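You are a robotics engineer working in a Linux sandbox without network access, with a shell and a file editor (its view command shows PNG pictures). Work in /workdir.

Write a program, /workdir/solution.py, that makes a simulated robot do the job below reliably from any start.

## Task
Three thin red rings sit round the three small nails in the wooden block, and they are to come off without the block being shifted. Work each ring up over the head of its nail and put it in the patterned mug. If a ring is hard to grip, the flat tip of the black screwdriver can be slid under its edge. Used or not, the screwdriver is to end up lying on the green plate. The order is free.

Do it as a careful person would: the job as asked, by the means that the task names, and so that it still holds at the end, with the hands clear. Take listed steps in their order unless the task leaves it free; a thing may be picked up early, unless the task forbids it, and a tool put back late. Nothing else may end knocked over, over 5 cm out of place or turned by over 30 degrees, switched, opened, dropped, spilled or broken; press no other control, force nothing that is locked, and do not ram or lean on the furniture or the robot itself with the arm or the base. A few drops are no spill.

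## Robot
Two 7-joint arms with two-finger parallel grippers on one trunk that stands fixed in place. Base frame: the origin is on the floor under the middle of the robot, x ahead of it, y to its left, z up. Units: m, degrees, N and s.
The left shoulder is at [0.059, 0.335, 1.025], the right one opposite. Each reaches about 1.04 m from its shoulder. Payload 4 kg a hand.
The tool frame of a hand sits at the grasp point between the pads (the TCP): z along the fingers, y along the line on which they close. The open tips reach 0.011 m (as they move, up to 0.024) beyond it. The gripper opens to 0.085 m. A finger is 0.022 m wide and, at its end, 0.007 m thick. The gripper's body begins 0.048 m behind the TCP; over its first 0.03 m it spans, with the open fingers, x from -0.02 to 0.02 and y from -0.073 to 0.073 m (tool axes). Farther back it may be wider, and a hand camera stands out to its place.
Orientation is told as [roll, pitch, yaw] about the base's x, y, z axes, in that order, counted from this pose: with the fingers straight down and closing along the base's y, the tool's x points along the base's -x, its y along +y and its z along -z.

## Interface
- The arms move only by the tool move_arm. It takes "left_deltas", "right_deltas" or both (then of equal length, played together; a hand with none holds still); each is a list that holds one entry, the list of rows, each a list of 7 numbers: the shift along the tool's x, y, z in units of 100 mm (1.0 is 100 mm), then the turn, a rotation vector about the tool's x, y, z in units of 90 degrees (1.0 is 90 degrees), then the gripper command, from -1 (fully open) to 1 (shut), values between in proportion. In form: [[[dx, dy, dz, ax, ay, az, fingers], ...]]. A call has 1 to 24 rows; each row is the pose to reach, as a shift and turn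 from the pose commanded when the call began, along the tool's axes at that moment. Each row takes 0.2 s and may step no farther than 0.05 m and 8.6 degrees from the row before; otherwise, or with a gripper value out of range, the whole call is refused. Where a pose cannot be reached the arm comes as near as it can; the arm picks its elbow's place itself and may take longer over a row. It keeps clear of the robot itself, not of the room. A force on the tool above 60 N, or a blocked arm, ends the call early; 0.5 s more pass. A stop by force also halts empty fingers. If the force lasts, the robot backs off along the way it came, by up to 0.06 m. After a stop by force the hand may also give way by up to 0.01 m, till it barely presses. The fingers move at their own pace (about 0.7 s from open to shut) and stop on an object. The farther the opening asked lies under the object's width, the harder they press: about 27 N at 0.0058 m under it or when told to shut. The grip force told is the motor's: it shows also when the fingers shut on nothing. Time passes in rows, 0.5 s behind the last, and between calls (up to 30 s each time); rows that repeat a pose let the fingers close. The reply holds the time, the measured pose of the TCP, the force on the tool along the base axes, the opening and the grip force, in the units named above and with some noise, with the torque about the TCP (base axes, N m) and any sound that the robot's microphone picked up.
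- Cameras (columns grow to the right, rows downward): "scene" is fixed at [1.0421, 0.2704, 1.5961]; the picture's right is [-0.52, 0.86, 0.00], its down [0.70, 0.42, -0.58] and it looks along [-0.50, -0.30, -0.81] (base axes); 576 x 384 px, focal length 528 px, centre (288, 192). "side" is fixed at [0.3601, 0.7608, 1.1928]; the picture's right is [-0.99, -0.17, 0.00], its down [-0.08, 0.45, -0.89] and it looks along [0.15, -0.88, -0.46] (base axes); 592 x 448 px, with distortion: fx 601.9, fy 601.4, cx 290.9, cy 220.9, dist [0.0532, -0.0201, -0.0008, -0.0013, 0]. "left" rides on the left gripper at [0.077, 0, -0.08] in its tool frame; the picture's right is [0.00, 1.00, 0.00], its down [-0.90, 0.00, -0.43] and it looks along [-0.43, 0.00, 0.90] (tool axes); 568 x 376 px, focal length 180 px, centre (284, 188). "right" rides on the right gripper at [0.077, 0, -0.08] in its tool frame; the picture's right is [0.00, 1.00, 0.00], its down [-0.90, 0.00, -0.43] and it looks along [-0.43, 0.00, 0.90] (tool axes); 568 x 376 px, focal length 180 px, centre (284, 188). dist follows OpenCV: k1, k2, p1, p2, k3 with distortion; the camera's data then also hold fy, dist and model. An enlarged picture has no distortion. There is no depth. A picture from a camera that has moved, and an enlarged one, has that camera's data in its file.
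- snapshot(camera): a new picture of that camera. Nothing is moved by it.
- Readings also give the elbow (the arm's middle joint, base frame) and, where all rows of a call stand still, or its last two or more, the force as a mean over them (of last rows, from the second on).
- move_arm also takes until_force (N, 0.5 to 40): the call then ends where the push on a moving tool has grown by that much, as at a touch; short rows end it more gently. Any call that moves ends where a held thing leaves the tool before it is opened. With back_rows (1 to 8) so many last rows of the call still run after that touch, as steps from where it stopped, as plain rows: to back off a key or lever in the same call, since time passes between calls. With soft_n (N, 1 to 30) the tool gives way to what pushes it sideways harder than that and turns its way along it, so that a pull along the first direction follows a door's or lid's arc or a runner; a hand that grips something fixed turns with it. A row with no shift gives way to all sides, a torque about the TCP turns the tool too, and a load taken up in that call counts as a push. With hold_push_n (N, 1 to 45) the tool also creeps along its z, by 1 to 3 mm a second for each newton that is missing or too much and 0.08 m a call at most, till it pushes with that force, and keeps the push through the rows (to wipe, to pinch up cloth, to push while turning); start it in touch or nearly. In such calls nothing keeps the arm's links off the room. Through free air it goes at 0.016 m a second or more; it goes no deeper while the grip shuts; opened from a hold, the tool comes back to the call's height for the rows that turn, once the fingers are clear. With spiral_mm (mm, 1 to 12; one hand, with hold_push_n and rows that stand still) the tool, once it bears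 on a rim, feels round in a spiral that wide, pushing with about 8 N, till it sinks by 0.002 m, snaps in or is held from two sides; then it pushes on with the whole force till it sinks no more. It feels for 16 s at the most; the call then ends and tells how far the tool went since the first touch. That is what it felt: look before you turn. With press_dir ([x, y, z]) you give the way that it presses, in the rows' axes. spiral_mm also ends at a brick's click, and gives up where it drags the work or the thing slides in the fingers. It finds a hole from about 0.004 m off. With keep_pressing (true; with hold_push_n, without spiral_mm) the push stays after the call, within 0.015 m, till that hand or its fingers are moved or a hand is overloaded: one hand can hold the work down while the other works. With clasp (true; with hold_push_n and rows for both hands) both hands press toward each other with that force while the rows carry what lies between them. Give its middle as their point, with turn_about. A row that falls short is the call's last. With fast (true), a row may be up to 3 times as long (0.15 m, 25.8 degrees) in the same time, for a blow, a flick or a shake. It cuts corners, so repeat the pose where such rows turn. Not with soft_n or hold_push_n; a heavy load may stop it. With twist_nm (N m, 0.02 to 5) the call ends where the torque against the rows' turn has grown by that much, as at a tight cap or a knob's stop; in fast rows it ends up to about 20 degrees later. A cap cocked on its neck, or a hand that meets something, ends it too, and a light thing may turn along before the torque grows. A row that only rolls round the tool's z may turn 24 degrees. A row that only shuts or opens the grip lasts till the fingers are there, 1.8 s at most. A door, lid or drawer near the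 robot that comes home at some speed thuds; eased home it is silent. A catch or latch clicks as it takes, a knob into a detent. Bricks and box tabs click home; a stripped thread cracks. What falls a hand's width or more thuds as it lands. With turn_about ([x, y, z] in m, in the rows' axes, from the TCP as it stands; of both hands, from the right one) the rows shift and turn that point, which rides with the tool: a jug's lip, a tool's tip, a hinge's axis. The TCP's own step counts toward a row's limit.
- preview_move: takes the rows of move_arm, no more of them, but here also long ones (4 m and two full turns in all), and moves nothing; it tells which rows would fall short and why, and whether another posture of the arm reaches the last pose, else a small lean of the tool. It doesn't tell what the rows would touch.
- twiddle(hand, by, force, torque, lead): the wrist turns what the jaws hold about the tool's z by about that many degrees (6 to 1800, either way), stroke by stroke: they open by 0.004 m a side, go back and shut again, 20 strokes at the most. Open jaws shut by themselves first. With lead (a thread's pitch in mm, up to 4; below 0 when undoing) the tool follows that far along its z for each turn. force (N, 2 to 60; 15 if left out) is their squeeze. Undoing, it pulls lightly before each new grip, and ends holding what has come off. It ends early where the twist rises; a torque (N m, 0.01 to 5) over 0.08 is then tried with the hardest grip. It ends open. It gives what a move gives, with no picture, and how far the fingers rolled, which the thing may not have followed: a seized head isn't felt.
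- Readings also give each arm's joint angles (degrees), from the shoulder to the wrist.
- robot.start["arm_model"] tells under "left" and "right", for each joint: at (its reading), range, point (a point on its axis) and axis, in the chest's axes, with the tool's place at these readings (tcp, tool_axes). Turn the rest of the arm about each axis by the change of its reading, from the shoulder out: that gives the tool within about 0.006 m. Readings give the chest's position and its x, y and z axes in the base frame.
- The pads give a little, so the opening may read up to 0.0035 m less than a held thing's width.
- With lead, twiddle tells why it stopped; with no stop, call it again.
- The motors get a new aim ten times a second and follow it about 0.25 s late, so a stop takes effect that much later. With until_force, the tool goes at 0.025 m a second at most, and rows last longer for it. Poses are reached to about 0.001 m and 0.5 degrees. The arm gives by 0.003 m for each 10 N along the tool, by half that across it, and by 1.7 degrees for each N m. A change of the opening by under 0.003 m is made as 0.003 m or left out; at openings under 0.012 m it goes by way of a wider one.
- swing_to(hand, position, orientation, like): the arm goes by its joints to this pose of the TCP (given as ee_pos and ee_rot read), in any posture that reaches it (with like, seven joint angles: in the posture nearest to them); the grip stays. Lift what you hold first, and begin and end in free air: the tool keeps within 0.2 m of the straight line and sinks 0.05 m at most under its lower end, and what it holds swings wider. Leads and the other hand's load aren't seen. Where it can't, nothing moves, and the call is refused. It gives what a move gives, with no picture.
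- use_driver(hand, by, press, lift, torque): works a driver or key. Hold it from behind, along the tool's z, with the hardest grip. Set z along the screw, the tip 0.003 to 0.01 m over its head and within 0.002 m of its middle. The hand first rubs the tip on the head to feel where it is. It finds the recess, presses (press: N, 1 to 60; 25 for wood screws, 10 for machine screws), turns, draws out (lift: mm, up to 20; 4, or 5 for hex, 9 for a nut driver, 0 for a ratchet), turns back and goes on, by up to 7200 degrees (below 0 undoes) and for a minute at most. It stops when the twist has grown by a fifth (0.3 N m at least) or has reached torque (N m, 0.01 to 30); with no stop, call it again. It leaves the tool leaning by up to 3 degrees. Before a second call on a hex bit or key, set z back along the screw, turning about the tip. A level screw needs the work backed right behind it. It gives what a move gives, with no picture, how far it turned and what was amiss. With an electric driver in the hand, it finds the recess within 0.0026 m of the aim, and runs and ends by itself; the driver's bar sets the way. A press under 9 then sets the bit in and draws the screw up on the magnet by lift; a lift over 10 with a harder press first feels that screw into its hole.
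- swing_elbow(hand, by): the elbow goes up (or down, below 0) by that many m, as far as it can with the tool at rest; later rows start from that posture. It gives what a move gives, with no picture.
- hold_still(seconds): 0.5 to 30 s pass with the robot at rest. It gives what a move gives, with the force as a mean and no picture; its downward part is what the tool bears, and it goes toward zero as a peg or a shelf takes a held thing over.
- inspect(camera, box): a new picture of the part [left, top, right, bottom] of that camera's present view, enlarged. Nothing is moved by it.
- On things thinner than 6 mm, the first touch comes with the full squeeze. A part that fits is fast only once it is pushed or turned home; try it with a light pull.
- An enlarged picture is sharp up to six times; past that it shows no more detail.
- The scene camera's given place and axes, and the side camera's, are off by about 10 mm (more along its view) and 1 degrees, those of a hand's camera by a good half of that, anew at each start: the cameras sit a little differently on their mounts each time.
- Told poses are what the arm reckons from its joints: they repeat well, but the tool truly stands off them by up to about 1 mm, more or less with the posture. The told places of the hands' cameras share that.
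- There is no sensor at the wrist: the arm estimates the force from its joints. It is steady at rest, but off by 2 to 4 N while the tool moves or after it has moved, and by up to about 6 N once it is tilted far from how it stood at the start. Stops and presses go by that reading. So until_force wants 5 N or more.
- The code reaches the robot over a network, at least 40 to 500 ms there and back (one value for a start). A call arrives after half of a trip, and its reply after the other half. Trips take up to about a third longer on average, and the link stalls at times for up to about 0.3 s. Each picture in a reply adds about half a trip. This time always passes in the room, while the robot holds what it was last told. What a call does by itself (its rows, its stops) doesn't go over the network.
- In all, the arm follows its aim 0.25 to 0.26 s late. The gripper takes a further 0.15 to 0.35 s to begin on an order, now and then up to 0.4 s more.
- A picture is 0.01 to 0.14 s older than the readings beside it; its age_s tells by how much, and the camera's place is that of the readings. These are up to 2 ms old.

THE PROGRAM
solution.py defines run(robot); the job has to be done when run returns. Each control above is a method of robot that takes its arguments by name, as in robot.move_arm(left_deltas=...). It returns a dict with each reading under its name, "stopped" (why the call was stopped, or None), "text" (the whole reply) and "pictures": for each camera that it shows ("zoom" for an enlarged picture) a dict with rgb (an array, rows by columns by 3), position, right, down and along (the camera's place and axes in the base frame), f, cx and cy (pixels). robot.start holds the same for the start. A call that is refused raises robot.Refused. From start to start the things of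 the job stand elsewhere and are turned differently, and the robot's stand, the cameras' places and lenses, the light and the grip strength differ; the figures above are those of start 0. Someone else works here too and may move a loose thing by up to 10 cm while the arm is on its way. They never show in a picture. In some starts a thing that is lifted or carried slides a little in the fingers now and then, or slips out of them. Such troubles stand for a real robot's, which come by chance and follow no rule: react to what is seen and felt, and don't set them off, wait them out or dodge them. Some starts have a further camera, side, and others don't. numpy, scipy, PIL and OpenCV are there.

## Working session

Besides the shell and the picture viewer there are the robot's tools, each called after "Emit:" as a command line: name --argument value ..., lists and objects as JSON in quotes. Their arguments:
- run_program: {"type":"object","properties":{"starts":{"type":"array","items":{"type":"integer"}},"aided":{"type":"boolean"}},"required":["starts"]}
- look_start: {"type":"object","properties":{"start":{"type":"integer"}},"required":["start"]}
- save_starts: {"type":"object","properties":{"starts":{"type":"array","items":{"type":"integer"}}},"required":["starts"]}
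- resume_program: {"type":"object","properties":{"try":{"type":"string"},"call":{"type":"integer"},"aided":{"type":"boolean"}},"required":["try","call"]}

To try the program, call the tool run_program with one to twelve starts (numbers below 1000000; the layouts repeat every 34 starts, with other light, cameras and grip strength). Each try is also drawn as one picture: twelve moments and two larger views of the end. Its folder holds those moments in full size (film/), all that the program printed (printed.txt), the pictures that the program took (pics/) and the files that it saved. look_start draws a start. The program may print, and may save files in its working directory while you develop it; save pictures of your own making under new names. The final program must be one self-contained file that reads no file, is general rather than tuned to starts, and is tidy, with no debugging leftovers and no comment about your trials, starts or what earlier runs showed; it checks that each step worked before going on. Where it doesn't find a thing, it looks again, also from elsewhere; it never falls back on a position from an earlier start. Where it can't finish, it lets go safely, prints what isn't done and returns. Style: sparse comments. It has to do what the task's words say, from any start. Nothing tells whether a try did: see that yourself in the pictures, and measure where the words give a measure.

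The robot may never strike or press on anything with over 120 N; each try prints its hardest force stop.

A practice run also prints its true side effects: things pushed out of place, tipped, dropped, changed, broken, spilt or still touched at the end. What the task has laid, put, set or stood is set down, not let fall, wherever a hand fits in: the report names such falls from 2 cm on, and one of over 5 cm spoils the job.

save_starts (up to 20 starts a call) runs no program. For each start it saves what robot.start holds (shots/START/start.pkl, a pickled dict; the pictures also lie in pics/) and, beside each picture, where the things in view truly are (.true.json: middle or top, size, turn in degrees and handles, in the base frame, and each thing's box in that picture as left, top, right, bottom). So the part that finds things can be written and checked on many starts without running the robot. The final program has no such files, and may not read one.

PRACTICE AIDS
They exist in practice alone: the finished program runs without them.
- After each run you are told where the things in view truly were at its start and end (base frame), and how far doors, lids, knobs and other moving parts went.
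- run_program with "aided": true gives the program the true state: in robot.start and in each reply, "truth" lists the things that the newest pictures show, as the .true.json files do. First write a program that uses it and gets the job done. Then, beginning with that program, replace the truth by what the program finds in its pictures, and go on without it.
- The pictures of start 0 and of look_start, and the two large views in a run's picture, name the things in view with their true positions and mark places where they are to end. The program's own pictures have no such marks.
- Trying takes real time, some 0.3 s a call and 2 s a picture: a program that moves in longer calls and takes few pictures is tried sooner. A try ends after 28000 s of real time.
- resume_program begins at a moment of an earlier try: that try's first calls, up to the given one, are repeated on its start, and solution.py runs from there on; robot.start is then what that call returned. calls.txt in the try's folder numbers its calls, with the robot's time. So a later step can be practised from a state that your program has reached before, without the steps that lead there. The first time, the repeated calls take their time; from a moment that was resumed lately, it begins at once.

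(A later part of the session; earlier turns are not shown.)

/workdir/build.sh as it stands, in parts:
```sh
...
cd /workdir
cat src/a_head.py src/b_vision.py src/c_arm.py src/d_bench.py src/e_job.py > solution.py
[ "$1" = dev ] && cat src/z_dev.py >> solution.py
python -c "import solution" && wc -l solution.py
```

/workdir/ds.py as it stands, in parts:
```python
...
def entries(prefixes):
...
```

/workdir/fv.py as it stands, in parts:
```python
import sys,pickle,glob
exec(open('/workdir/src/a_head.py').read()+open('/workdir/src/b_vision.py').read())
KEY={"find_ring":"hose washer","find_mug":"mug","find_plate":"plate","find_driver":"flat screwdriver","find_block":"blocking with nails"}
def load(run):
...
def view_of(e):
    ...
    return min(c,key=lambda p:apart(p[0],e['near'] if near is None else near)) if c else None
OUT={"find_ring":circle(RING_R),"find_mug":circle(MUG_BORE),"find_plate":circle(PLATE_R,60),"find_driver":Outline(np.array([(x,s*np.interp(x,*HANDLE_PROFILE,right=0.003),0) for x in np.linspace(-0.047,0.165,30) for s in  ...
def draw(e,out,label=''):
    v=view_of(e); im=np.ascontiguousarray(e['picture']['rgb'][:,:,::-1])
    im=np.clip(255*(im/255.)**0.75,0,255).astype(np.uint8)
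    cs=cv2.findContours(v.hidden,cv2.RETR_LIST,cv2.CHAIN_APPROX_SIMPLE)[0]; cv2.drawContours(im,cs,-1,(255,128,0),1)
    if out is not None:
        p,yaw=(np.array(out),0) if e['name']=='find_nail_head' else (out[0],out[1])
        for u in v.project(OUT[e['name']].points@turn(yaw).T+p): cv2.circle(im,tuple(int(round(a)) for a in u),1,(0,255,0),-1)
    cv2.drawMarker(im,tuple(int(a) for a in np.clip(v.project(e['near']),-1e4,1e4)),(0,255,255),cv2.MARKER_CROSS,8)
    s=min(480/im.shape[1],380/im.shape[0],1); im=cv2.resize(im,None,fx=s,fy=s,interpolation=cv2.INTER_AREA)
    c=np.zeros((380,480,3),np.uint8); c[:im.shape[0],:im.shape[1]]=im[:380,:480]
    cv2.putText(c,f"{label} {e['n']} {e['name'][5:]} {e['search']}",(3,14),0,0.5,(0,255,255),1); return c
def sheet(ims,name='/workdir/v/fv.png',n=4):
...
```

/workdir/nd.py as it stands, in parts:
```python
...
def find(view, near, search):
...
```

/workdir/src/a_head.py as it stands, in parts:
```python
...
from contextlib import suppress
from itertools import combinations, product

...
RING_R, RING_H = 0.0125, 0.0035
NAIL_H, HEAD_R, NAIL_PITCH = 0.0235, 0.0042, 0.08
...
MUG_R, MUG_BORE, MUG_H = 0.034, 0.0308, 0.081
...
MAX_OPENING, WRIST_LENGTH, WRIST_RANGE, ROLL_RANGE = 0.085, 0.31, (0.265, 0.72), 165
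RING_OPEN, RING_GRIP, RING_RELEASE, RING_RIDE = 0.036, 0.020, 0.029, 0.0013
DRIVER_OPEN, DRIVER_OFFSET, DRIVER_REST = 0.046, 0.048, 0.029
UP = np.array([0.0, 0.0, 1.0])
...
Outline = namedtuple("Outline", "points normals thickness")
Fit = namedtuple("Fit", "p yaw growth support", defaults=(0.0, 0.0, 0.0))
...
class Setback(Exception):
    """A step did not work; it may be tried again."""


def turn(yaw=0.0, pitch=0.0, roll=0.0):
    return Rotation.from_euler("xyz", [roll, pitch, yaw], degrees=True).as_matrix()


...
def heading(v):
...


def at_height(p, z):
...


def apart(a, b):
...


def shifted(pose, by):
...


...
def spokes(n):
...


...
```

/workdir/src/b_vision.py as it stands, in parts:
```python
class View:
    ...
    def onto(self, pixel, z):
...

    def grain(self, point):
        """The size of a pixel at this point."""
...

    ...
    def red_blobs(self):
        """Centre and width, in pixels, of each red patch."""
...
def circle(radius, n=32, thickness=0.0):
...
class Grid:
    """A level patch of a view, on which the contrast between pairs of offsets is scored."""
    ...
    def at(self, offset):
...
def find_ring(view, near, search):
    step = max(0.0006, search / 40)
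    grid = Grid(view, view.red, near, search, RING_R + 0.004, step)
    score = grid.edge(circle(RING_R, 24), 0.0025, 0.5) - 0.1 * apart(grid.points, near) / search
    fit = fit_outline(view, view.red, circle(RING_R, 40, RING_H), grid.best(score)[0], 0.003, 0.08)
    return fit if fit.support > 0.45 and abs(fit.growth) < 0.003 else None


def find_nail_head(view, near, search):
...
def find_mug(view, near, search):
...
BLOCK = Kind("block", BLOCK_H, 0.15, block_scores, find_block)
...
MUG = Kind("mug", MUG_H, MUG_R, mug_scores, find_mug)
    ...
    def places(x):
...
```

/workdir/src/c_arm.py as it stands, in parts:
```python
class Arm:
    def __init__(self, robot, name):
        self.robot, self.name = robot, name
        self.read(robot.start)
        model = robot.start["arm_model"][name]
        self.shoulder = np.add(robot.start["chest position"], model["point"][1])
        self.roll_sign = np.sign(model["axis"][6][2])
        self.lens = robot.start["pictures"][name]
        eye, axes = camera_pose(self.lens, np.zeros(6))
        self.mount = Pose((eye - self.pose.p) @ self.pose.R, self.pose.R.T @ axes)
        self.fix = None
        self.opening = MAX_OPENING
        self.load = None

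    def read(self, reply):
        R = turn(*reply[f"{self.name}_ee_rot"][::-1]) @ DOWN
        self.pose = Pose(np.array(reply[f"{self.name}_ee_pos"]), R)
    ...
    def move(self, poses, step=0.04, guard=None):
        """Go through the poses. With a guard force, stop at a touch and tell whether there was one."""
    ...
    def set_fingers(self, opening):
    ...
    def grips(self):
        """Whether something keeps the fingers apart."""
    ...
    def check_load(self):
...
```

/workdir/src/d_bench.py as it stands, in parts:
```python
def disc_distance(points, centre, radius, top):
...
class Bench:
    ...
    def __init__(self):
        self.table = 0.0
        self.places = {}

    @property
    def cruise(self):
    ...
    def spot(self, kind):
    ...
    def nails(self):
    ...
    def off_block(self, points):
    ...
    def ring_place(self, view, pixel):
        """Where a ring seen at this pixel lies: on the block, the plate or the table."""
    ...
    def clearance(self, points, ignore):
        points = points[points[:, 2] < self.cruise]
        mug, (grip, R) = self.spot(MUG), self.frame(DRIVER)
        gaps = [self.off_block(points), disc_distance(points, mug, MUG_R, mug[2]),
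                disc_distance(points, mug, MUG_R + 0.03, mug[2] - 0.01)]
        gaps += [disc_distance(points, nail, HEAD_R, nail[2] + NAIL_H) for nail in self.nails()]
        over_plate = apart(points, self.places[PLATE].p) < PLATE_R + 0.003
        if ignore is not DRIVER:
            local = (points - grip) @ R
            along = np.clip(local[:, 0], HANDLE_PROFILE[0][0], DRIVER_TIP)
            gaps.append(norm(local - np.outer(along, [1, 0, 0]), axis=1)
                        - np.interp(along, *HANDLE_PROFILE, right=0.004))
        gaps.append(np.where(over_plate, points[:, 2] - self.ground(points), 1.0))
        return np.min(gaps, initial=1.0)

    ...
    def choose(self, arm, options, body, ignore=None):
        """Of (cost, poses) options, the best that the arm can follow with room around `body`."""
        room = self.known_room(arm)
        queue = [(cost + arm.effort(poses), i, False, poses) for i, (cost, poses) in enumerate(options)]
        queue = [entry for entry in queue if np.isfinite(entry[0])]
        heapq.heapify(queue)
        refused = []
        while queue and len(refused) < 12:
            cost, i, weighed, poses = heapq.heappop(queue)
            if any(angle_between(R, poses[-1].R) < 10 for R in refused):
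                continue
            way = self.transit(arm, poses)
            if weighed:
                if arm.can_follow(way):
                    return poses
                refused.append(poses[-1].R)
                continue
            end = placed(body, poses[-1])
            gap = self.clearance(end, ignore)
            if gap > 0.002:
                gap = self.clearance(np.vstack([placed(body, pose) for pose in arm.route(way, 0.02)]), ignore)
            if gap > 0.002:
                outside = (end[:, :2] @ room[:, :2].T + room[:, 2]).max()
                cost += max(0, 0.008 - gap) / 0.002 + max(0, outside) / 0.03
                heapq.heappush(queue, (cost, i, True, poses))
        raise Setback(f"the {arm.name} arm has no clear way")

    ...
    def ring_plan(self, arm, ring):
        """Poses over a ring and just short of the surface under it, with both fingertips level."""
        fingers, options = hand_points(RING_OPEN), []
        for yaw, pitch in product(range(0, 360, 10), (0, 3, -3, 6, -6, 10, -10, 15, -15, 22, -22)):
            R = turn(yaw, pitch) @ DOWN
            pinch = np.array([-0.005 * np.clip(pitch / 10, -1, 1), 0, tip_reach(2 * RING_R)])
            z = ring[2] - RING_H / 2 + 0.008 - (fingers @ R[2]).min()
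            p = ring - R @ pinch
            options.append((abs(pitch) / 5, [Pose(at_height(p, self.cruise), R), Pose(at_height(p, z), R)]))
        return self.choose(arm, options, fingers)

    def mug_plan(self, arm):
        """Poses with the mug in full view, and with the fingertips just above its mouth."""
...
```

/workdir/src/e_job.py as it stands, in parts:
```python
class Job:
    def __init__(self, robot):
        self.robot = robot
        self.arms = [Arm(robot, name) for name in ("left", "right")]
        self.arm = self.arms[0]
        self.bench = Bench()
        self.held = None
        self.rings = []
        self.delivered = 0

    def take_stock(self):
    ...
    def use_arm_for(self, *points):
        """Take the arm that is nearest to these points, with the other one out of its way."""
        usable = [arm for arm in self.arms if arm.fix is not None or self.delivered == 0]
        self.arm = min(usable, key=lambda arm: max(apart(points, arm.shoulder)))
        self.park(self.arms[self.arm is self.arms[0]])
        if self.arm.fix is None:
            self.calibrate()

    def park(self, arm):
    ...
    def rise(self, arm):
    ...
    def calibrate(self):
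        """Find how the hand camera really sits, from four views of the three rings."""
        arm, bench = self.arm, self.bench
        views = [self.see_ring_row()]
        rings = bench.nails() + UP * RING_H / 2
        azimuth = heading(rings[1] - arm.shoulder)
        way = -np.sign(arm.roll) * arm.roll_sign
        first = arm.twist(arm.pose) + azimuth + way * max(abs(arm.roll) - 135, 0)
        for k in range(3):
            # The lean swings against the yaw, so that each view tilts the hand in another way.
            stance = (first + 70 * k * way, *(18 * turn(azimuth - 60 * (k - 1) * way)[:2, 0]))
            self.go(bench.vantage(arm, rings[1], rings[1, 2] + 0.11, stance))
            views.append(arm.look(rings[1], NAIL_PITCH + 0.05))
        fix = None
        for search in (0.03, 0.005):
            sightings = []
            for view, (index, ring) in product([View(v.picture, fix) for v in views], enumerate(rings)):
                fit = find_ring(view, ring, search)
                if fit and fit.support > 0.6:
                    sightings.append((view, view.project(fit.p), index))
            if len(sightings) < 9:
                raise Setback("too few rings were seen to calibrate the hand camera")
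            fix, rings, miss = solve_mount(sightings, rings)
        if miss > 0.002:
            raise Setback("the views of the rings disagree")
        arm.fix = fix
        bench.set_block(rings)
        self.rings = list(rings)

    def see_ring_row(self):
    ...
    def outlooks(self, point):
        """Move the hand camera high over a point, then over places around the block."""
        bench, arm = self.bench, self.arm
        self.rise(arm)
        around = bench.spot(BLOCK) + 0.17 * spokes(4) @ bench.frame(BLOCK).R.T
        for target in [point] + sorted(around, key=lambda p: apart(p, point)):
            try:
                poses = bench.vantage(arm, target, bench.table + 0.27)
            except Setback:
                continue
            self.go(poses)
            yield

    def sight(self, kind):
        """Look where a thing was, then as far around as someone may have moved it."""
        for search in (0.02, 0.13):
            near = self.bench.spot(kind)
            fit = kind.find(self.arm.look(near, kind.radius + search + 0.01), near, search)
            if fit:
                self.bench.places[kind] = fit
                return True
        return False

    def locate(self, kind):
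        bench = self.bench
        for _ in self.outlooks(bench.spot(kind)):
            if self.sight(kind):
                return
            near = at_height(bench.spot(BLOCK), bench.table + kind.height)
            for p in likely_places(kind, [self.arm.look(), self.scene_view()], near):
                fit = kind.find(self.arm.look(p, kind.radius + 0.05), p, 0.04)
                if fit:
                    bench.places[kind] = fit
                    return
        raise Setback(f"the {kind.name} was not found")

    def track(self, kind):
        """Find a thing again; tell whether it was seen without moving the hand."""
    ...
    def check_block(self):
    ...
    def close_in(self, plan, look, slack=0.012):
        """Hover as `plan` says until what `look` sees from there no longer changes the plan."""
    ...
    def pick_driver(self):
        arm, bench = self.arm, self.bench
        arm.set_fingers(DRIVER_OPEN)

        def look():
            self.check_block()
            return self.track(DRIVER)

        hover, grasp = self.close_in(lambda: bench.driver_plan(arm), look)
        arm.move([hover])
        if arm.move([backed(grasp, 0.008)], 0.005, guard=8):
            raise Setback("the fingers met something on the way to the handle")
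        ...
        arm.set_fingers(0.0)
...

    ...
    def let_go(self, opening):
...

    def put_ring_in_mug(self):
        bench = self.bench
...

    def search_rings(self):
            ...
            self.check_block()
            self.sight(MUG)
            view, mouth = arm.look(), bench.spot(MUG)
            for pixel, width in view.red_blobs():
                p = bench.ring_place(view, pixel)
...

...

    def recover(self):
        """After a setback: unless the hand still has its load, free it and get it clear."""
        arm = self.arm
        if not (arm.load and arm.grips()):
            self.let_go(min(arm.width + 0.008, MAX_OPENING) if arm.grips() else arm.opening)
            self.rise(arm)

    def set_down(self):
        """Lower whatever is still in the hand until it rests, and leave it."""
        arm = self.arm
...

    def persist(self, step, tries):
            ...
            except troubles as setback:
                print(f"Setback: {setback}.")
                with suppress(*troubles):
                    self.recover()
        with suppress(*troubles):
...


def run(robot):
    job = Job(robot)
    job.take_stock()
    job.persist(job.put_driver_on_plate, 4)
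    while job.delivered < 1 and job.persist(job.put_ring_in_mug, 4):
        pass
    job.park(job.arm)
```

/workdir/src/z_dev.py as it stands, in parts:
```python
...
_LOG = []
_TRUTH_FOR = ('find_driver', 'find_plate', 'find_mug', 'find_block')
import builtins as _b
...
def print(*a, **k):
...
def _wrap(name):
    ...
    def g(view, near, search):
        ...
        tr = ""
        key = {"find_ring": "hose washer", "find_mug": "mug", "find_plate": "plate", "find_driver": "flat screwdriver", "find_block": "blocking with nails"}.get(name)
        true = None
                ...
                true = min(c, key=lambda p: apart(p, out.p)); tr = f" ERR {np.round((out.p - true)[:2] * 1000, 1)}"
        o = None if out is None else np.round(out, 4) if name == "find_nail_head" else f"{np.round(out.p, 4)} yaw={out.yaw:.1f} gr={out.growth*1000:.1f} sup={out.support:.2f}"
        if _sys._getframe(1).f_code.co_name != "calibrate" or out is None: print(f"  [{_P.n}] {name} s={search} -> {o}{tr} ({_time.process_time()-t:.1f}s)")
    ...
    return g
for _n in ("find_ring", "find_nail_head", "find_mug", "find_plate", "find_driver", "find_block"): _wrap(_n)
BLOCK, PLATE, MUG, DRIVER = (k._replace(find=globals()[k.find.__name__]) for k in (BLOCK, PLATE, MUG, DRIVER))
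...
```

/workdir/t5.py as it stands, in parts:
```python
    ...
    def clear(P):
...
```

```bash
cd /workdir && python - <<'E'
from ds import *
ims=[]
for e in entries(['012_start46']):
    if e['n']>165 and e['n']<300 and e['name'] in ('find_ring','find_nail_head'):
        rs=[(t['centre'],t['tilt']) for t in e['truth'] if t['name']=='hose washer']
        print(e['n'],e['name'],e['out'] is not None,rs)
        ims.append(draw(e,e['out'],e['lab']))
sheet(ims[:8])
E
```

```text
168 find_ring True [([0.641, 0.187, 0.666], 0), ([0.575, 0.077, 0.765], 57), ([0.631, 0.023, 0.75], 4)]
178 find_ring False [([0.641, 0.187, 0.666], 0), ([0.575, 0.077, 0.765], 57), ([0.632, 0.018, 0.749], 0)]
179 find_ring True [([0.641, 0.187, 0.666], 0), ([0.575, 0.077, 0.765], 57), ([0.632, 0.018, 0.749], 0)]
183 find_ring True [([0.641, 0.187, 0.666], 0), ([0.575, 0.077, 0.765], 57), ([0.632, 0.018, 0.749], 0)]
190 find_ring True [([0.641, 0.187, 0.666], 0), ([0.575, 0.077, 0.765], 57), ([0.633, 0.019, 0.75], 4)]
209 find_ring False [([0.641, 0.187, 0.666], 0), ([0.575, 0.077, 0.765], 57), ([0.643, 0.188, 0.669], 0)]
215 find_ring False [([0.641, 0.187, 0.666], 0), ([0.575, 0.077, 0.765], 57), ([0.643, 0.188, 0.669], 0)]
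216 find_ring False [([0.641, 0.187, 0.666], 0), ([0.575, 0.077, 0.765], 57), ([0.643, 0.188, 0.669], 0)]
222 find_ring False [([0.641, 0.187, 0.666], 0), ([0.575, 0.077, 0.765], 57), ([0.643, 0.188, 0.669], 0)]
223 find_ring False [([0.641, 0.187, 0.666], 0), ([0.575, 0.077, 0.765], 57), ([0.643, 0.188, 0.669], 0)]
229 find_ring False [([0.641, 0.187, 0.666], 0), ([0.575, 0.077, 0.765], 57), ([0.643, 0.188, 0.669], 0)]
235 find_ring False [([0.641, 0.187, 0.666], 0), ([0.575, 0.077, 0.765], 57), ([0.643, 0.188, 0.669], 0)]
242 find_ring False [([0.641, 0.187, 0.666], 0), ([0.575, 0.077, 0.765], 57), ([0.643, 0.188, 0.669], 0)]
243 find_ring False [([0.641, 0.187, 0.666], 0), ([0.575, 0.077, 0.765], 57), ([0.643, 0.188, 0.669], 0)]
249 find_ring False [([0.641, 0.187, 0.666], 0), ([0.575, 0.077, 0.765], 57), ([0.643, 0.188, 0.669], 0)]
260 find_ring False [([0.641, 0.187, 0.666], 0), ([0.575, 0.077, 0.765], 57), ([0.643, 0.188, 0.669], 0)]
266 find_ring False [([0.641, 0.187, 0.666], 0), ([0.575, 0.077, 0.765], 57), ([0.643, 0.188, 0.669], 0)]
273 find_ring False [([0.641, 0.187, 0.666], 0), ([0.575, 0.077, 0.765], 57), ([0.643, 0.188, 0.669], 0)]
274 find_ring False [([0.641, 0.187, 0.666], 0), ([0.575, 0.077, 0.765], 57), ([0.643, 0.188, 0.669], 0)]
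280 find_ring False [([0.641, 0.187, 0.666], 0), ([0.575, 0.077, 0.765], 57), ([0.643, 0.188, 0.669], 0)]
281 find_ring False [([0.641, 0.187, 0.666], 0), ([0.575, 0.077, 0.765], 57), ([0.643, 0.188, 0.669], 0)]
287 find_ring False [([0.641, 0.187, 0.666], 0), ([0.575, 0.077, 0.765], 57), ([0.643, 0.188, 0.669], 0)]
288 find_ring False [([0.641, 0.187, 0.666], 0), ([0.575, 0.077, 0.765], 57), ([0.643, 0.188, 0.669], 0)]
294 find_ring False [([0.641, 0.187, 0.666], 0), ([0.575, 0.077, 0.765], 57), ([0.643, 0.188, 0.669], 0)]
```

View /workdir/v/fv.png

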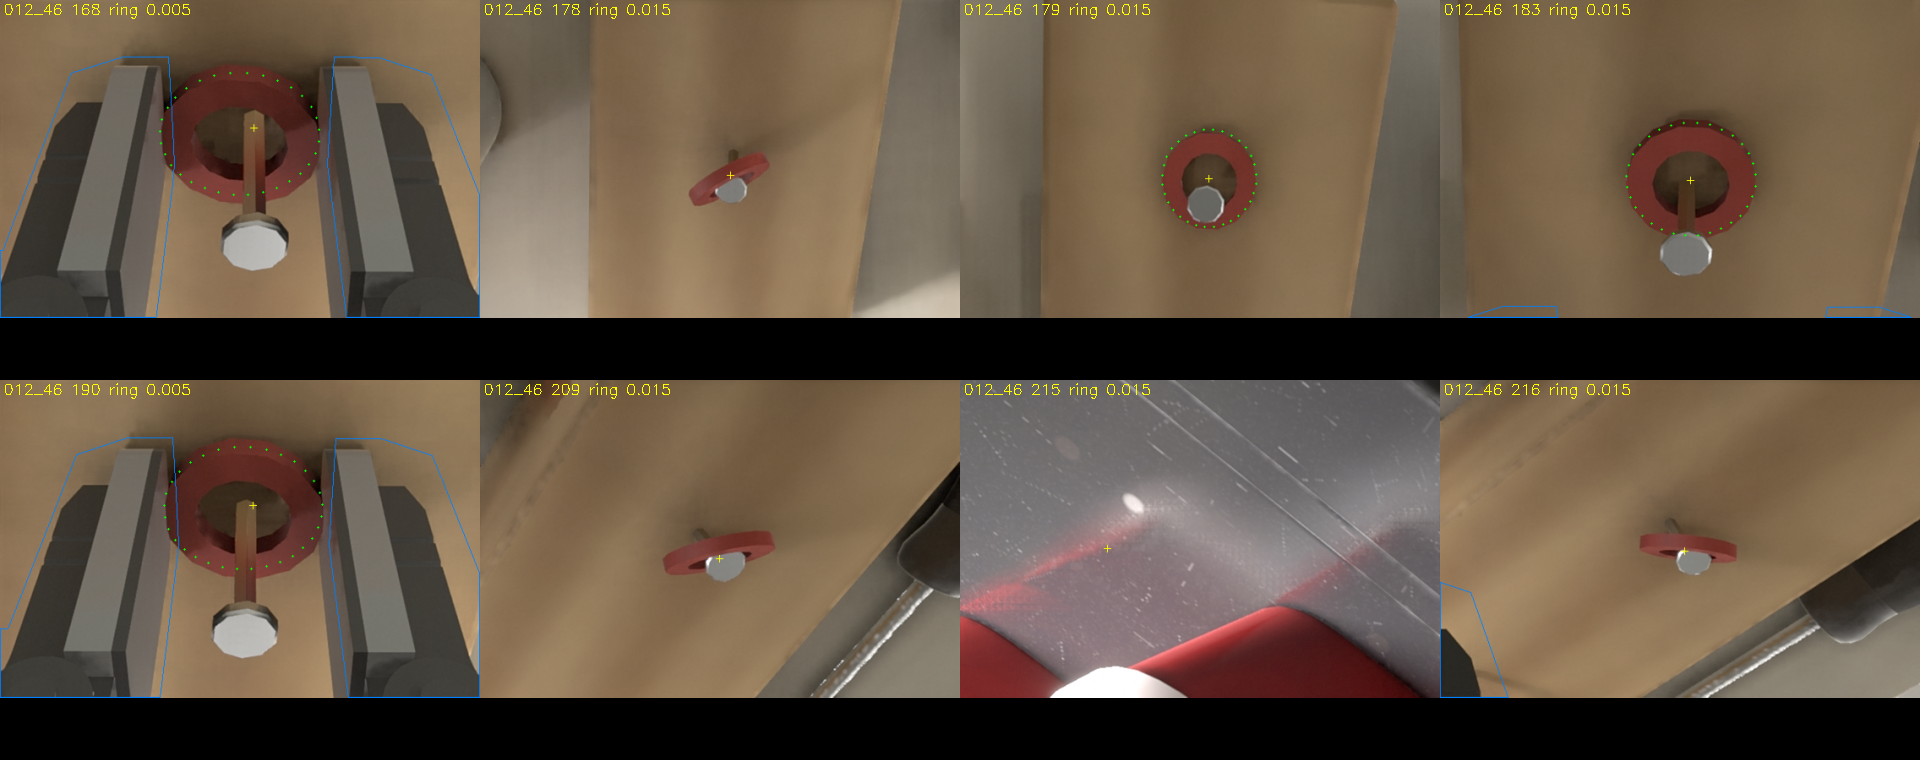

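```bash
cd /workdir && python - <<'E'
def sub(path, *pairs):
    s=open(path).read()
    for a,b in pairs:
        assert s.count(a)==1,(path,a,s.count(a))
        s=s.replace(a,b)
    open(path,'w').write(s)
def between(path,a,b,new):
    s=open(path).read(); i=s.index(a); j=s.index(b,i) if b else len(s)
    open(path,'w').write(s[:i]+new+s[j:])

sub('src/a_head.py',('''    """A step did not work; it may be tried again."""
''','''    """A step did not work; it may be tried again."""


class NoWay(Setback):
    """The arm in use cannot get there."""
'''),('from itertools import combinations, product','from itertools import combinations, islice, product'))

sub('src/b_vision.py',('''    return fit if fit.support > 0.45 and abs(fit.growth) < 0.003 else None
''','''    return fit._replace(yaw=None) if fit.support > 0.45 and abs(fit.growth) < 0.003 else None


def find_cocked_ring(view, near, search):
    """A ring that leans or hangs shows as a red streak; the yaw is that of its level diameter."""
    grid = Grid(view, view.red, near + UP * RING_R, search + RING_R, 0, 0.0005)
    points = grid.points[grid.at(np.zeros(2)) > 0.08]
    if len(points) < 200:
        return None
    axes = np.linalg.eigh(np.cov(points.T))[1]
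    low, high = np.percentile(points @ axes, [0.5, 99.5], axis=0)
    if not 0.8 < (high - low)[2] / (2 * RING_R) < 1.25:
        return None
    return Fit(at_height(axes @ (low + high) / 2, near[2]), heading(axes[:, 2]))
'''))
sub('src/c_arm.py',("        self.load = None\n\n    def read","        self.load = None\n        self.balks = 0\n\n    def read"))
sub('src/d_bench.py',
("        self.places = {}\n","        self.places = {}\n        self.rings = []\n"),
("        over_plate = apart","        gaps += [disc_distance(points, ring.p, RING_R, ring.p[2] + RING_H) for ring in self.rings]\n        over_plate = apart"),
('raise Setback(f"the {arm.name} arm has no clear way")','raise NoWay(f"the {arm.name} arm has no clear way")'),
("        for yaw, pitch in product(range(0, 360, 10), (0, 3, -3, 6, -6, 10, -10, 15, -15, 22, -22)):",
 "        yaws = range(0, 360, 10) if ring.yaw is None else ring.yaw + np.array([80, 90, 100, 260, 270, 280])\n        for yaw, pitch in product(yaws, (0, 3, -3, 6, -6, 10, -10, 15, -15, 22, -22)):"),
("z = ring[2] - RING_H / 2 + 0.008","z = ring.p[2] - RING_H / 2 + 0.008"),("p = ring - R @ pinch","p = ring.p - R @ pinch"))

J='src/e_job.py'
sub(J,("        self.rings = []\n        self.delivered = 0\n","        self.row_whole = True\n        self.delivered = 0\n"),
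("or self.delivered == 0]","or self.row_whole]"),
("key=lambda arm: max(apart(points, arm.shoulder)))","key=lambda arm: max(apart(points, arm.shoulder)) + 0.1 * arm.balks)"),
("        self.rings = list(rings)\n","        bench.rings = [Fit(p, None) for p in rings]\n"),
("            except Setback:\n                continue","            except NoWay:\n                continue"),
("        arm.set_fingers(DRIVER_OPEN)\n","        self.sight(MUG)\n        arm.set_fingers(DRIVER_OPEN)\n"))
between(J,"    def sight(","    def locate(",'''    def sight(self, kind):
        """Look where a thing was and, unless it is plainly there, as far as someone may have moved it."""
        near, fits = self.bench.spot(kind), []
        for search in (0.02, 0.13):
            if not fits or fits[0].support < 0.7:
                fits += filter(None, [kind.find(self.arm.look(near, kind.radius + search + 0.01), near, search)])
        if fits:
            self.bench.places[kind] = fits[-1] if fits[-1].support > fits[0].support + 0.05 else fits[0]
        return bool(fits)

''')
between(J,"    def put_ring_in_mug(","    def recover(",'''    def put_rings_in_mug(self):
        bench = self.bench
        while True:
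            if not self.arm.load:
                self.use_arm_for(*[ring.p for ring in bench.rings] or [bench.spot(BLOCK)], bench.spot(MUG))
                if not bench.rings and not self.search_rings():
                    return
                self.pick_ring()
            self.drop_ring()

    def see_ring(self, near):
        view = self.arm.look(near, 0.04)
        by_block = self.bench.off_block(near) < 0.03
        return find_ring(view, near, 0.015) or by_block and find_cocked_ring(view, near, 0.015)

    def search_rings(self):
        """Look for rings outside the mug: all round while one is missing, else just over the block."""
        arm, bench = self.arm, self.bench
        for _ in islice(self.outlooks(bench.spot(BLOCK)), 1 if self.delivered >= 3 else None):
            self.check_block()
            self.sight(MUG)
            view, mouth = arm.look(), bench.spot(MUG)
            for pixel, width in view.red_blobs():
                p = bench.ring_place(view, pixel)
                in_mug = apart(view.onto(pixel, mouth[2]), mouth) < MUG_R
                sized = 0.4 < width * view.grain(p) / (2 * RING_R) < 1.8
                if sized and not in_mug and apart(p, bench.spot(BLOCK)) < 0.45:
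                    ring = self.see_ring(p)
                    if ring and all(apart(ring.p, other.p) > 0.006 for other in bench.rings):
                        bench.rings.append(ring)
            if bench.rings:
                return True
        return False

    def pick_ring(self):
        arm, bench = self.arm, self.bench
        ring, *bench.rings = sorted(bench.rings, key=lambda fit: apart(fit.p, bench.spot(MUG)))
        arm.set_fingers(RING_OPEN)

        def look():
            nonlocal ring
            ring = self.see_ring(ring.p)
            if not ring:
                raise Setback("the ring is not where it was")
            return True

        _, ready = self.close_in(lambda: bench.ring_plan(arm, ring), look)
        arm.move([shifted(ready, 0.035 * UP)], 0.02)
        if arm.move([ready], 0.005, guard=8):
            raise Setback("the fingers met something on the way to the ring")
        if not arm.move([shifted(ready, -0.024 * UP)], 0.002, guard=5):
            raise Setback("the fingers found no surface under the ring")
        arm.move([shifted(arm.pose, 0.001 * UP)])
        arm.set_fingers(RING_GRIP)
        if not RING_GRIP + 0.002 < arm.width < 2 * RING_R + 0.003:
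            raise Setback("the ring is not between the fingers")
        arm.load, self.row_whole = "ring", False
        self.work_over_head(ring)

    def off_nail(self, ring):
        """How far the gripped ring has to go to be centred on the nail that it lies round."""
        if ring.yaw is not None or min(apart(self.bench.nails(), ring.p)) > RING_R:
            return np.zeros(3)
        view = self.arm.look(ring.p + UP * NAIL_H / 2, 0.03)
        gripped = find_ring(view, ring.p + UP * RING_RIDE, 0.005) or ring
        head = find_nail_head(view, ring.p + UP * (NAIL_H - RING_H / 2), 0.008)
        return np.zeros(3) if head is None else at_height(head - gripped.p, 0.0)

    def work_over_head(self, ring):
        """Lift the ring centred on its nail; where it catches, ease it to one side after another."""
        arm, start, centring = self.arm, self.arm.pose, self.off_nail(ring)
        for nudge in ((0, 0), (0.004, 0), (-0.004, 0), (0, 0.003), (0, -0.003)):
            side = centring + start.R[:, :2] @ nudge
            arm.move([shifted(start, 0.003 * UP), shifted(start, side + 0.007 * UP)], 0.002, guard=6)
            caught = arm.move([shifted(start, side + 0.034 * UP)], 0.003, guard=6)
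            arm.check_load()
            if not caught:
                return
        arm.move([start], 0.003, guard=6)
        self.let_go(RING_OPEN)
        raise Setback("the ring caught on the nail's head")

    def drop_ring(self):
        arm, bench = self.arm, self.bench
        self.rise(arm)
        _, ready = self.close_in(lambda: bench.mug_plan(arm), lambda: self.track(MUG))
        mouth = bench.spot(MUG)
        arm.move([ready], 0.012)
        find_mug(arm.look(mouth, MUG_R + 0.02), mouth, 0.01)
        arm.move([shifted(ready, -0.043 * UP)], 0.003, guard=5)
        find_mug(arm.look(mouth, MUG_R + 0.02), mouth, 0.01)
        arm.check_load()
        if arm.pose.p[2] > ready.p[2] - 0.03:
            raise Setback("the fingers did not get into the mug")
        arm.set_fingers(RING_RELEASE)
        arm.set_fingers(RING_GRIP)
        if arm.grips():
            raise Setback("the ring stayed between the fingers")
        arm.load = None
        self.delivered += 1
        arm.move([ready], 0.008)
        self.rise(arm)

''')
between(J,"    def recover(","    def set_down(",'''    def recover(self):
        """After a setback: unless the hand still has its load, free it and get it clear."""
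        arm = self.arm
        if not (arm.load and arm.grips()):
            self.bench.rings = []
            self.let_go(min(arm.width + 0.008, MAX_OPENING) if arm.grips() else arm.opening)
            self.rise(arm)

''')
between(J,"                print(f\"Setback","                with suppress(*troubles):\n                    self.recover",'''                print(f"Setback: {setback}.")
                self.arm.balks += isinstance(setback, NoWay)
''')
between(J,"def run(robot)",None,'''def run(robot):
    job = Job(robot)
    if not job.persist(job.take_stock, 2):
        print("Not done: the rings are still on their nails, and the screwdriver is not on the plate.")
        return
    job.persist(job.put_driver_on_plate, 10)
    cleared = job.persist(job.put_rings_in_mug, 20)
    laid = job.persist(job.put_driver_on_plate, 5)
    job.persist(lambda: job.park(job.arm), 2)
    if not cleared or job.delivered < 3:
        print(f"Not done: {job.delivered} of the three rings are known to be in the mug.")
    if not laid:
        print("Not done: the screwdriver is not known to lie on the plate.")
''')
sub('src/z_dev.py',("_TRUTH_FOR = ('find_driver', 'find_plate', 'find_mug', 'find_block')","_TRUTH_FOR = ()"),
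("yaw={out.yaw:.1f}","yaw={out.yaw or 0:.1f}"),('("find_ring", "find_nail_head",','("find_ring", "find_cocked_ring", "find_nail_head",'),('{"find_ring": "hose washer",','{"find_ring": "hose washer", "find_cocked_ring": "hose washer",'))
sub('fv.py',('KEY={"find_ring":"hose washer",','KEY={"find_ring":"hose washer","find_cocked_ring":"hose washer",'),('OUT={"find_ring":circle(RING_R),','OUT={"find_ring":circle(RING_R),"find_cocked_ring":Outline(RING_R*spokes(32)*[1,0.3,0]+UP*RING_R,0,0),'),("else (out[0],out[1])","else (out[0],out[1] or 0)"))
E
./build.sh dev; python - <<'E'
import sys; sys.path.insert(0,'/workdir')
import os; os.chdir('/workdir')
from ds import *
for e in entries(['012_start46']):
    if e['n']>175 and e['name']=='find_ring' and e['out'] is None:
        o=find_cocked_ring(view_of(e),e['near'],0.015); print(e['n'],np.round(e['near'],3),None if o is None else (o.p.round(4),round(o.yaw)),round(apart(e['eye'],e['near'])/(e['eye']-e['near'])[2],2))
E
```

```text
1220 solution.py
178 [0.57  0.083 0.75 ] (array([0.5746, 0.0794, 0.75  ]), -99) 0.52
209 [0.567 0.073 0.75 ] (array([0.5745, 0.0764, 0.75  ]), -92) 0.5
215 [0.314 0.98  0.661] None 2.61
216 [0.566 0.072 0.75 ] (array([0.5736, 0.0757, 0.75  ]), -92) 0.61
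222 [-0.394  1.211  0.661] None 4.01
223 [0.577 0.069 0.75 ] (array([0.5713, 0.0766, 0.75  ]), -86) 0.63
229 [0.565 0.083 0.75 ] (array([0.5725, 0.0797, 0.75  ]), -95) 0.77
235 [0.581 0.086 0.75 ] (array([0.5773, 0.0795, 0.75  ]), -118) 0.54
242 [0.286 1.293 0.661] None 3.93
243 [0.583 0.084 0.75 ] (array([0.5773, 0.0791, 0.75  ]), -130) 0.59
249 [0.58  0.085 0.75 ] (array([0.5771, 0.0793, 0.75  ]), -119) 0.55
260 [0.567 0.084 0.75 ] (array([0.573 , 0.0783, 0.75  ]), -99) 0.73
266 [0.567 0.071 0.75 ] (array([0.5736, 0.0756, 0.75  ]), -92) 0.61
273 [0.313 0.834 0.661] None 2.23
274 [0.57  0.071 0.75 ] (array([0.5746, 0.0757, 0.75  ]), -89) 0.54
280 [0.566 0.072 0.75 ] (array([0.5737, 0.0759, 0.75  ]), -92) 0.61
281 [0.621 0.874 0.661] None 2.07
287 [-0.395  1.212  0.661] None 4.01
288 [0.578 0.068 0.75 ] (array([0.5729, 0.0758, 0.75  ]), -85) 0.64
294 [0.563 0.083 0.75 ] (array([0.5724, 0.0797, 0.75  ]), -95) 0.78
300 [0.58  0.085 0.75 ] (array([0.5774, 0.0795, 0.75  ]), -119) 0.54
307 [0.583 0.084 0.75 ] (array([0.5777, 0.0792, 0.75  ]), -130) 0.59
313 [0.58  0.085 0.75 ] (array([0.5772, 0.0793, 0.75  ]), -118) 0.55
324 [0.567 0.084 0.75 ] (array([0.5733, 0.0774, 0.75  ]), -99) 0.74
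330 [0.312 0.981 0.661] None 2.62
331 [0.567 0.071 0.75 ] (array([0.5735, 0.076 , 0.75  ]), -92) 0.61
```

Emit:
run_program --starts '[48,49,50,52,53,54]' --aided true

```text
start 48: the program ran to its end; ended at 200 s after 158 calls; force stops 0; side effects: none; picture: runs/016_start48/film.png
truly, at the start (base frame, m): hose washer middle [0.481, 0.099, 0.749], turned -135.0 degrees; mug middle [0.582, 0.216, 0.698], turned 124.0 degrees; hose washer middle [0.537, 0.043, 0.749], turned -135.0 degrees; hose washer middle [0.594, -0.014, 0.749], turned -90.0 degrees; flat screwdriver middle [0.483, -0.063, 0.673], turned -65.0 degrees; plate middle [0.796, -0.169, 0.669], turned -109.0 degrees; first nail middle [0.481, 0.099, 0.761], slid to 0.0 (shut 0.0, open 0.022); third nail middle [0.594, -0.014, 0.761], slid to 0.0 (shut 0.0, open 0.022); second nail middle [0.537, 0.043, 0.761], slid to 0.0 (shut 0.0, open 0.022); kettle lid middle [0.799, 0.381, 0.873], turned to -0.0 degrees (shut 0.0, open 82.0); blocking with nails middle [0.537, 0.043, 0.702], turned -135.0 degrees; kettle switch middle [0.689, 0.375, 0.696], turned to 0.0 degrees (shut 0.0, open 14.0); kettle middle [0.786, 0.356, 0.772], turned -115.0 degrees
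truly, at the end (base frame, m): hose washer middle [0.59, 0.203, 0.666], turned -147.0 degrees; mug middle [0.582, 0.217, 0.698], turned 123.0 degrees; hose washer middle [0.59, 0.206, 0.669], turned -118.0 degrees; hose washer middle [0.59, 0.205, 0.673], turned -73.0 degrees; flat screwdriver middle [0.802, -0.173, 0.688], turned 1.0 degrees; plate middle [0.797, -0.169, 0.669], turned -109.0 degrees; first nail middle [0.481, 0.099, 0.761], slid to 0.0 (shut 0.0, open 0.022); second nail middle [0.537, 0.043, 0.761], slid to -0.0 (shut 0.0, open 0.022); kettle lid middle [0.799, 0.381, 0.873], turned to -0.0 degrees (shut 0.0, open 82.0)
truly, parts that move: first nail slides from 0 (shut) to 22 (open) mm: 0 at the start, 0 to 0 on the way, 0 at the end; third nail slides from 0 (shut) to 22 (open) mm: 0 at the start, 0 to 0 on the way, -0 at the end; second nail slides from 0 (shut) to 22 (open) mm: 0 at the start, 0 to 0 on the way, -0 at the end; kettle lid turns from 0 (shut) to 82 (open) degrees: -0 at the start, -0 to -0 on the way, -0 at the end; kettle switch turns from 0 (shut) to 14 (open) degrees: 0 at the start, 0 to 0 on the way, 0 at the end; microwave time dial turns from 0 (shut) to 330 (open) degrees: -0 at the start, -0 to -0 on the way, -0 at the end

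start 49: the program ran to its end; ended at 250 s after 167 calls; force stops 0; side effects: none; picture: runs/016_start49/film.png
truly, at the start (base frame, m): hose washer middle [0.516, 0.134, 0.749], turned -135.0 degrees; mug middle [0.769, 0.148, 0.698], turned 64.0 degrees; hose washer middle [0.573, 0.078, 0.749], turned -135.0 degrees; hose washer middle [0.629, 0.021, 0.749], turned -90.0 degrees; flat screwdriver middle [0.609, -0.132, 0.673], turned -44.0 degrees; plate middle [0.822, -0.13, 0.669], turned -45.0 degrees; first nail middle [0.516, 0.134, 0.761], slid to 0.0 (shut 0.0, open 0.022); second nail middle [0.573, 0.078, 0.761], slid to 0.0 (shut 0.0, open 0.022); blocking with nails middle [0.573, 0.078, 0.702], turned -135.0 degrees; third nail middle [0.629, 0.021, 0.761], slid to 0.0 (shut 0.0, open 0.022); kettle lid middle [0.834, 0.416, 0.873], turned to -0.0 degrees (shut 0.0, open 82.0); kettle switch middle [0.724, 0.41, 0.696], turned to 0.0 degrees (shut 0.0, open 14.0); kettle middle [0.822, 0.391, 0.772], turned -115.0 degrees
truly, at the end (base frame, m): hose washer middle [0.763, 0.134, 0.673], turned -134.0 degrees; mug middle [0.769, 0.148, 0.698], turned 64.0 degrees; hose washer middle [0.762, 0.135, 0.669], turned -134.0 degrees; hose washer middle [0.763, 0.134, 0.666], turned -106.0 degrees; flat screwdriver middle [0.835, -0.137, 0.687], turned -29.0 degrees; plate middle [0.823, -0.129, 0.669], turned -46.0 degrees; first nail middle [0.516, 0.135, 0.761], slid to -0.0 (shut 0.0, open 0.022); second nail middle [0.573, 0.078, 0.761], slid to -0.0 (shut 0.0, open 0.022)
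truly, parts that move: first nail slides from 0 (shut) to 22 (open) mm: 0 at the start, 0 to 0 on the way, -0 at the end; second nail slides from 0 (shut) to 22 (open) mm: 0 at the start, 0 to 0 on the way, -0 at the end; third nail slides from 0 (shut) to 22 (open) mm: 0 at the start, 0 to 0 on the way, -0 at the end; kettle lid turns from 0 (shut) to 82 (open) degrees: -0 at the start, -0 to -0 on the way, -0 at the end; kettle switch turns from 0 (shut) to 14 (open) degrees: 0 at the start, 0 to 0 on the way, 0 at the end; microwave time dial turns from 0 (shut) to 330 (open) degrees: -0 at the start, -0 to -0 on the way, -0 at the end
[114] Setback: the fingers did not get into the mug.

start 50: the program ran to its end; ended at 210 s after 153 calls; force stops 0; side effects: none; picture: runs/016_start50/film.png
truly, at the start (base frame, m): hose washer middle [0.516, 0.064, 0.749], turned -135.0 degrees; mug middle [0.567, 0.23, 0.698], turned -3.0 degrees; hose washer middle [0.573, 0.007, 0.749], turned -135.0 degrees; hose washer middle [0.629, -0.049, 0.749], turned -90.0 degrees; flat screwdriver middle [0.501, -0.054, 0.673], turned -51.0 degrees; plate middle [0.829, -0.185, 0.669], turned 136.0 degrees; third nail middle [0.629, -0.049, 0.761], slid to 0.0 (shut 0.0, open 0.022); first nail middle [0.516, 0.064, 0.761], slid to 0.0 (shut 0.0, open 0.022); kettle lid middle [0.834, 0.345, 0.873], turned to -0.0 degrees (shut 0.0, open 82.0); second nail middle [0.573, 0.007, 0.761], slid to 0.0 (shut 0.0, open 0.022); kettle switch middle [0.724, 0.339, 0.696], turned to 0.0 degrees (shut 0.0, open 14.0); blocking with nails middle [0.573, 0.007, 0.702], turned -135.0 degrees; kettle middle [0.822, 0.32, 0.772], turned -115.0 degrees; kettle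 base middle [0.835, 0.349, 0.669], turned -115.0 degrees; plywood board middle [0.799, 0.092, 0.649], turned -135.0 degrees
truly, at the end (base frame, m): hose washer middle [0.552, 0.232, 0.666], turned -122.0 degrees; mug middle [0.566, 0.23, 0.698], turned -4.0 degrees; hose washer middle [0.551, 0.232, 0.669], turned -121.0 degrees; hose washer middle [0.552, 0.233, 0.673], turned -68.0 degrees; flat screwdriver middle [0.83, -0.19, 0.688], turned -45.0 degrees; plate middle [0.829, -0.184, 0.669], turned 135.0 degrees; first nail middle [0.516, 0.064, 0.761], slid to 0.0 (shut 0.0, open 0.022); takeout box middle [0.29, 0.658, 0.76], turned -45.0 degrees
truly, parts that move: third nail slides from 0 (shut) to 22 (open) mm: 0 at the start, 0 to 0 on the way, -0 at the end; first nail slides from 0 (shut) to 22 (open) mm: 0 at the start, 0 to 0 on the way, 0 at the end; kettle lid turns from 0 (shut) to 82 (open) degrees: -0 at the start, -0 to -0 on the way, -0 at the end; second nail slides from 0 (shut) to 22 (open) mm: 0 at the start, 0 to 0 on the way, -0 at the end; kettle switch turns from 0 (shut) to 14 (open) degrees: 0 at the start, 0 to 0 on the way, 0 at the end; microwave time dial turns from 0 (shut) to 330 (open) degrees: -0 at the start, -0 to -0 on the way, -0 at the end

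start 52: the program ran to its end; ended at 217 s after 181 calls; force stops 0; side effects: none; picture: runs/016_start52/film.png
truly, at the start (base frame, m): hose washer middle [0.481, 0.099, 0.749], turned -135.0 degrees; mug middle [0.552, 0.189, 0.698], turned 65.0 degrees; hose washer middle [0.537, 0.043, 0.749], turned -135.0 degrees; hose washer middle [0.594, -0.014, 0.749], turned -90.0 degrees; flat screwdriver middle [0.509, -0.085, 0.673], turned -45.0 degrees; plate middle [0.764, -0.141, 0.669], turned -135.0 degrees; first nail middle [0.481, 0.099, 0.761], slid to 0.0 (shut 0.0, open 0.022); third nail middle [0.594, -0.014, 0.761], slid to 0.0 (shut 0.0, open 0.022); second nail middle [0.537, 0.043, 0.761], slid to 0.0 (shut 0.0, open 0.022); blocking with nails middle [0.537, 0.043, 0.702], turned -135.0 degrees; kettle lid middle [0.799, 0.381, 0.873], turned to -0.0 degrees (shut 0.0, open 82.0); kettle switch middle [0.689, 0.375, 0.696], turned to 0.0 degrees (shut 0.0, open 14.0); kettle middle [0.786, 0.356, 0.772], turned -115.0 degrees; plywood board middle [0.764, 0.127, 0.649], turned -135.0 degrees
truly, at the end (base frame, m): hose washer middle [0.545, 0.177, 0.666], turned -132.0 degrees; mug middle [0.552, 0.19, 0.698], turned 65.0 degrees; hose washer middle [0.545, 0.176, 0.669], turned -119.0 degrees; hose washer middle [0.543, 0.162, 0.671], turned -119.0 degrees; flat screwdriver middle [0.778, -0.15, 0.687], turned -30.0 degrees; plate middle [0.765, -0.142, 0.669], turned -136.0 degrees; first nail middle [0.481, 0.099, 0.761], slid to -0.0 (shut 0.0, open 0.022); second nail middle [0.537, 0.043, 0.761], slid to 0.0 (shut 0.0, open 0.022); kettle lid middle [0.798, 0.381, 0.873], turned to -0.0 degrees (shut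 0.0, open 82.0)
truly, parts that move: first nail slides from 0 (shut) to 22 (open) mm: 0 at the start, 0 to 0 on the way, -0 at the end; third nail slides from 0 (shut) to 22 (open) mm: 0 at the start, 0 to 0 on the way, -0 at the end; second nail slides from 0 (shut) to 22 (open) mm: 0 at the start, 0 to 0 on the way, 0 at the end; kettle lid turns from 0 (shut) to 82 (open) degrees: -0 at the start, -0 to -0 on the way, -0 at the end; kettle switch turns from 0 (shut) to 14 (open) degrees: 0 at the start, 0 to 0 on the way, 0 at the end; microwave time dial turns from 0 (shut) to 330 (open) degrees: -0 at the start, -0 to -0 on the way, -0 at the end
[37] MOVED t=39.0 flat screwdriver [0.51, -0.085, 0.673] -42.0 -> [0.509, -0.081, 0.673] -41.0
[37] Setback: the right arm stopped: stopped in row 5 (right hand): the held thing left the tool; the commanded pose is now the measured one.

start 53: the program ran to its end; ended at 227 s after 179 calls; force stops 0; side effects: none; picture: runs/016_start53/film.png
truly, at the start (base frame, m): hose washer middle [0.481, 0.099, 0.749], turned -135.0 degrees; mug middle [0.52, 0.299, 0.698], turned -129.0 degrees; hose washer middle [0.537, 0.043, 0.749], turned -135.0 degrees; hose washer middle [0.594, -0.014, 0.749], turned -90.0 degrees; flat screwdriver middle [0.499, -0.116, 0.673], turned 133.0 degrees; plate middle [0.763, -0.152, 0.669], turned -136.0 degrees; third nail middle [0.594, -0.014, 0.761], slid to 0.0 (shut 0.0, open 0.022); first nail middle [0.481, 0.099, 0.761], slid to 0.0 (shut 0.0, open 0.022); second nail middle [0.537, 0.043, 0.761], slid to 0.0 (shut 0.0, open 0.022); blocking with nails middle [0.537, 0.043, 0.702], turned -135.0 degrees; kettle lid middle [0.799, 0.381, 0.873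], turned to -0.0 degrees (shut 0.0, open 82.0); kettle switch middle [0.689, 0.375, 0.696], turned to 0.0 degrees (shut 0.0, open 14.0); kettle middle [0.786, 0.356, 0.772], turned -115.0 degrees
truly, at the end (base frame, m): hose washer middle [0.539, 0.32, 0.666], turned 60.0 degrees; mug middle [0.52, 0.299, 0.698], turned -128.0 degrees; hose washer middle [0.528, 0.31, 0.668], turned -102.0 degrees; hose washer middle [0.529, 0.312, 0.672], turned -59.0 degrees; flat screwdriver middle [0.767, -0.156, 0.688], turned -60.0 degrees; plate middle [0.763, -0.152, 0.669], turned -135.0 degrees; first nail middle [0.48, 0.099, 0.761], slid to 0.0 (shut 0.0, open 0.022); second nail middle [0.537, 0.043, 0.761], slid to -0.0 (shut 0.0, open 0.022); kettle lid middle [0.798, 0.381, 0.873], turned to -0.0 degrees (shut 0.0, open 82.0)
truly, parts that move: third nail slides from 0 (shut) to 22 (open) mm: 0 at the start, 0 to 0 on the way, -0 at the end; first nail slides from 0 (shut) to 22 (open) mm: 0 at the start, 0 to 0 on the way, 0 at the end; second nail slides from 0 (shut) to 22 (open) mm: 0 at the start, 0 to 0 on the way, -0 at the end; kettle lid turns from 0 (shut) to 82 (open) degrees: -0 at the start, -0 to -0 on the way, -0 at the end; kettle switch turns from 0 (shut) to 14 (open) degrees: 0 at the start, 0 to 0 on the way, 0 at the end; microwave time dial turns from 0 (shut) to 330 (open) degrees: -0 at the start, -0 to -0 on the way, -0 at the end
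[37] MOVED t=39.5 flat screwdriver [0.499, -0.116, 0.673] 133.0 -> [0.503, -0.119, 0.673] 133.0
[37] Setback: the right arm stopped: stopped in row 6 (right hand): the held thing left the tool; the commanded pose is now the measured one.

start 54: the program ran to its end; ended at 241 s after 175 calls; force stops 0; side effects: none; picture: runs/016_start54/film.png
truly, at the start (base frame, m): hose washer middle [0.516, 0.064, 0.749], turned -135.0 degrees; mug middle [0.714, 0.143, 0.698], turned 36.0 degrees; hose washer middle [0.573, 0.007, 0.749], turned -135.0 degrees; hose washer middle [0.629, -0.049, 0.749], turned -90.0 degrees; flat screwdriver middle [0.467, -0.024, 0.673], turned 129.0 degrees; plate middle [0.774, -0.232, 0.669], turned 75.0 degrees; first nail middle [0.516, 0.064, 0.761], slid to 0.0 (shut 0.0, open 0.022); second nail middle [0.573, 0.007, 0.761], slid to 0.0 (shut 0.0, open 0.022); blocking with nails middle [0.573, 0.007, 0.702], turned -135.0 degrees; third nail middle [0.629, -0.049, 0.761], slid to 0.0 (shut 0.0, open 0.022); kettle lid middle [0.834, 0.345, 0.873], turned to -0.0 degrees (shut 0.0, open 82.0); kettle switch middle [0.724, 0.339, 0.696], turned to 0.0 degrees (shut 0.0, open 14.0); kettle middle [0.822, 0.32, 0.772], turned -115.0 degrees
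truly, at the end (base frame, m): hose washer middle [0.7, 0.14, 0.673], turned -123.0 degrees; mug middle [0.715, 0.143, 0.698], turned 36.0 degrees; hose washer middle [0.702, 0.135, 0.666], turned -157.0 degrees; hose washer middle [0.703, 0.136, 0.669], turned -76.0 degrees; flat screwdriver middle [0.783, -0.218, 0.687], turned 60.0 degrees; plate middle [0.774, -0.233, 0.669], turned 75.0 degrees; first nail middle [0.516, 0.064, 0.761], slid to 0.0 (shut 0.0, open 0.022)
truly, parts that move: first nail slides from 0 (shut) to 22 (open) mm: 0 at the start, 0 to 0 on the way, 0 at the end; second nail slides from 0 (shut) to 22 (open) mm: 0 at the start, 0 to 0 on the way, -0 at the end; third nail slides from 0 (shut) to 22 (open) mm: 0 at the start, 0 to 0 on the way, -0 at the end; kettle lid turns from 0 (shut) to 82 (open) degrees: -0 at the start, -0 to -0 on the way, -0 at the end; kettle switch turns from 0 (shut) to 14 (open) degrees: 0 at the start, 0 to 0 on the way, 0 at the end; microwave time dial turns from 0 (shut) to 330 (open) degrees: -0 at the start, -0 to -0 on the way, -0 at the end
[136] Setback: the left arm stopped: stopped in row 5 (left hand): the held thing left the tool; the commanded pose is now the measured one.
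[175] Not done: 2 of the three rings are known to be in the mug.
```

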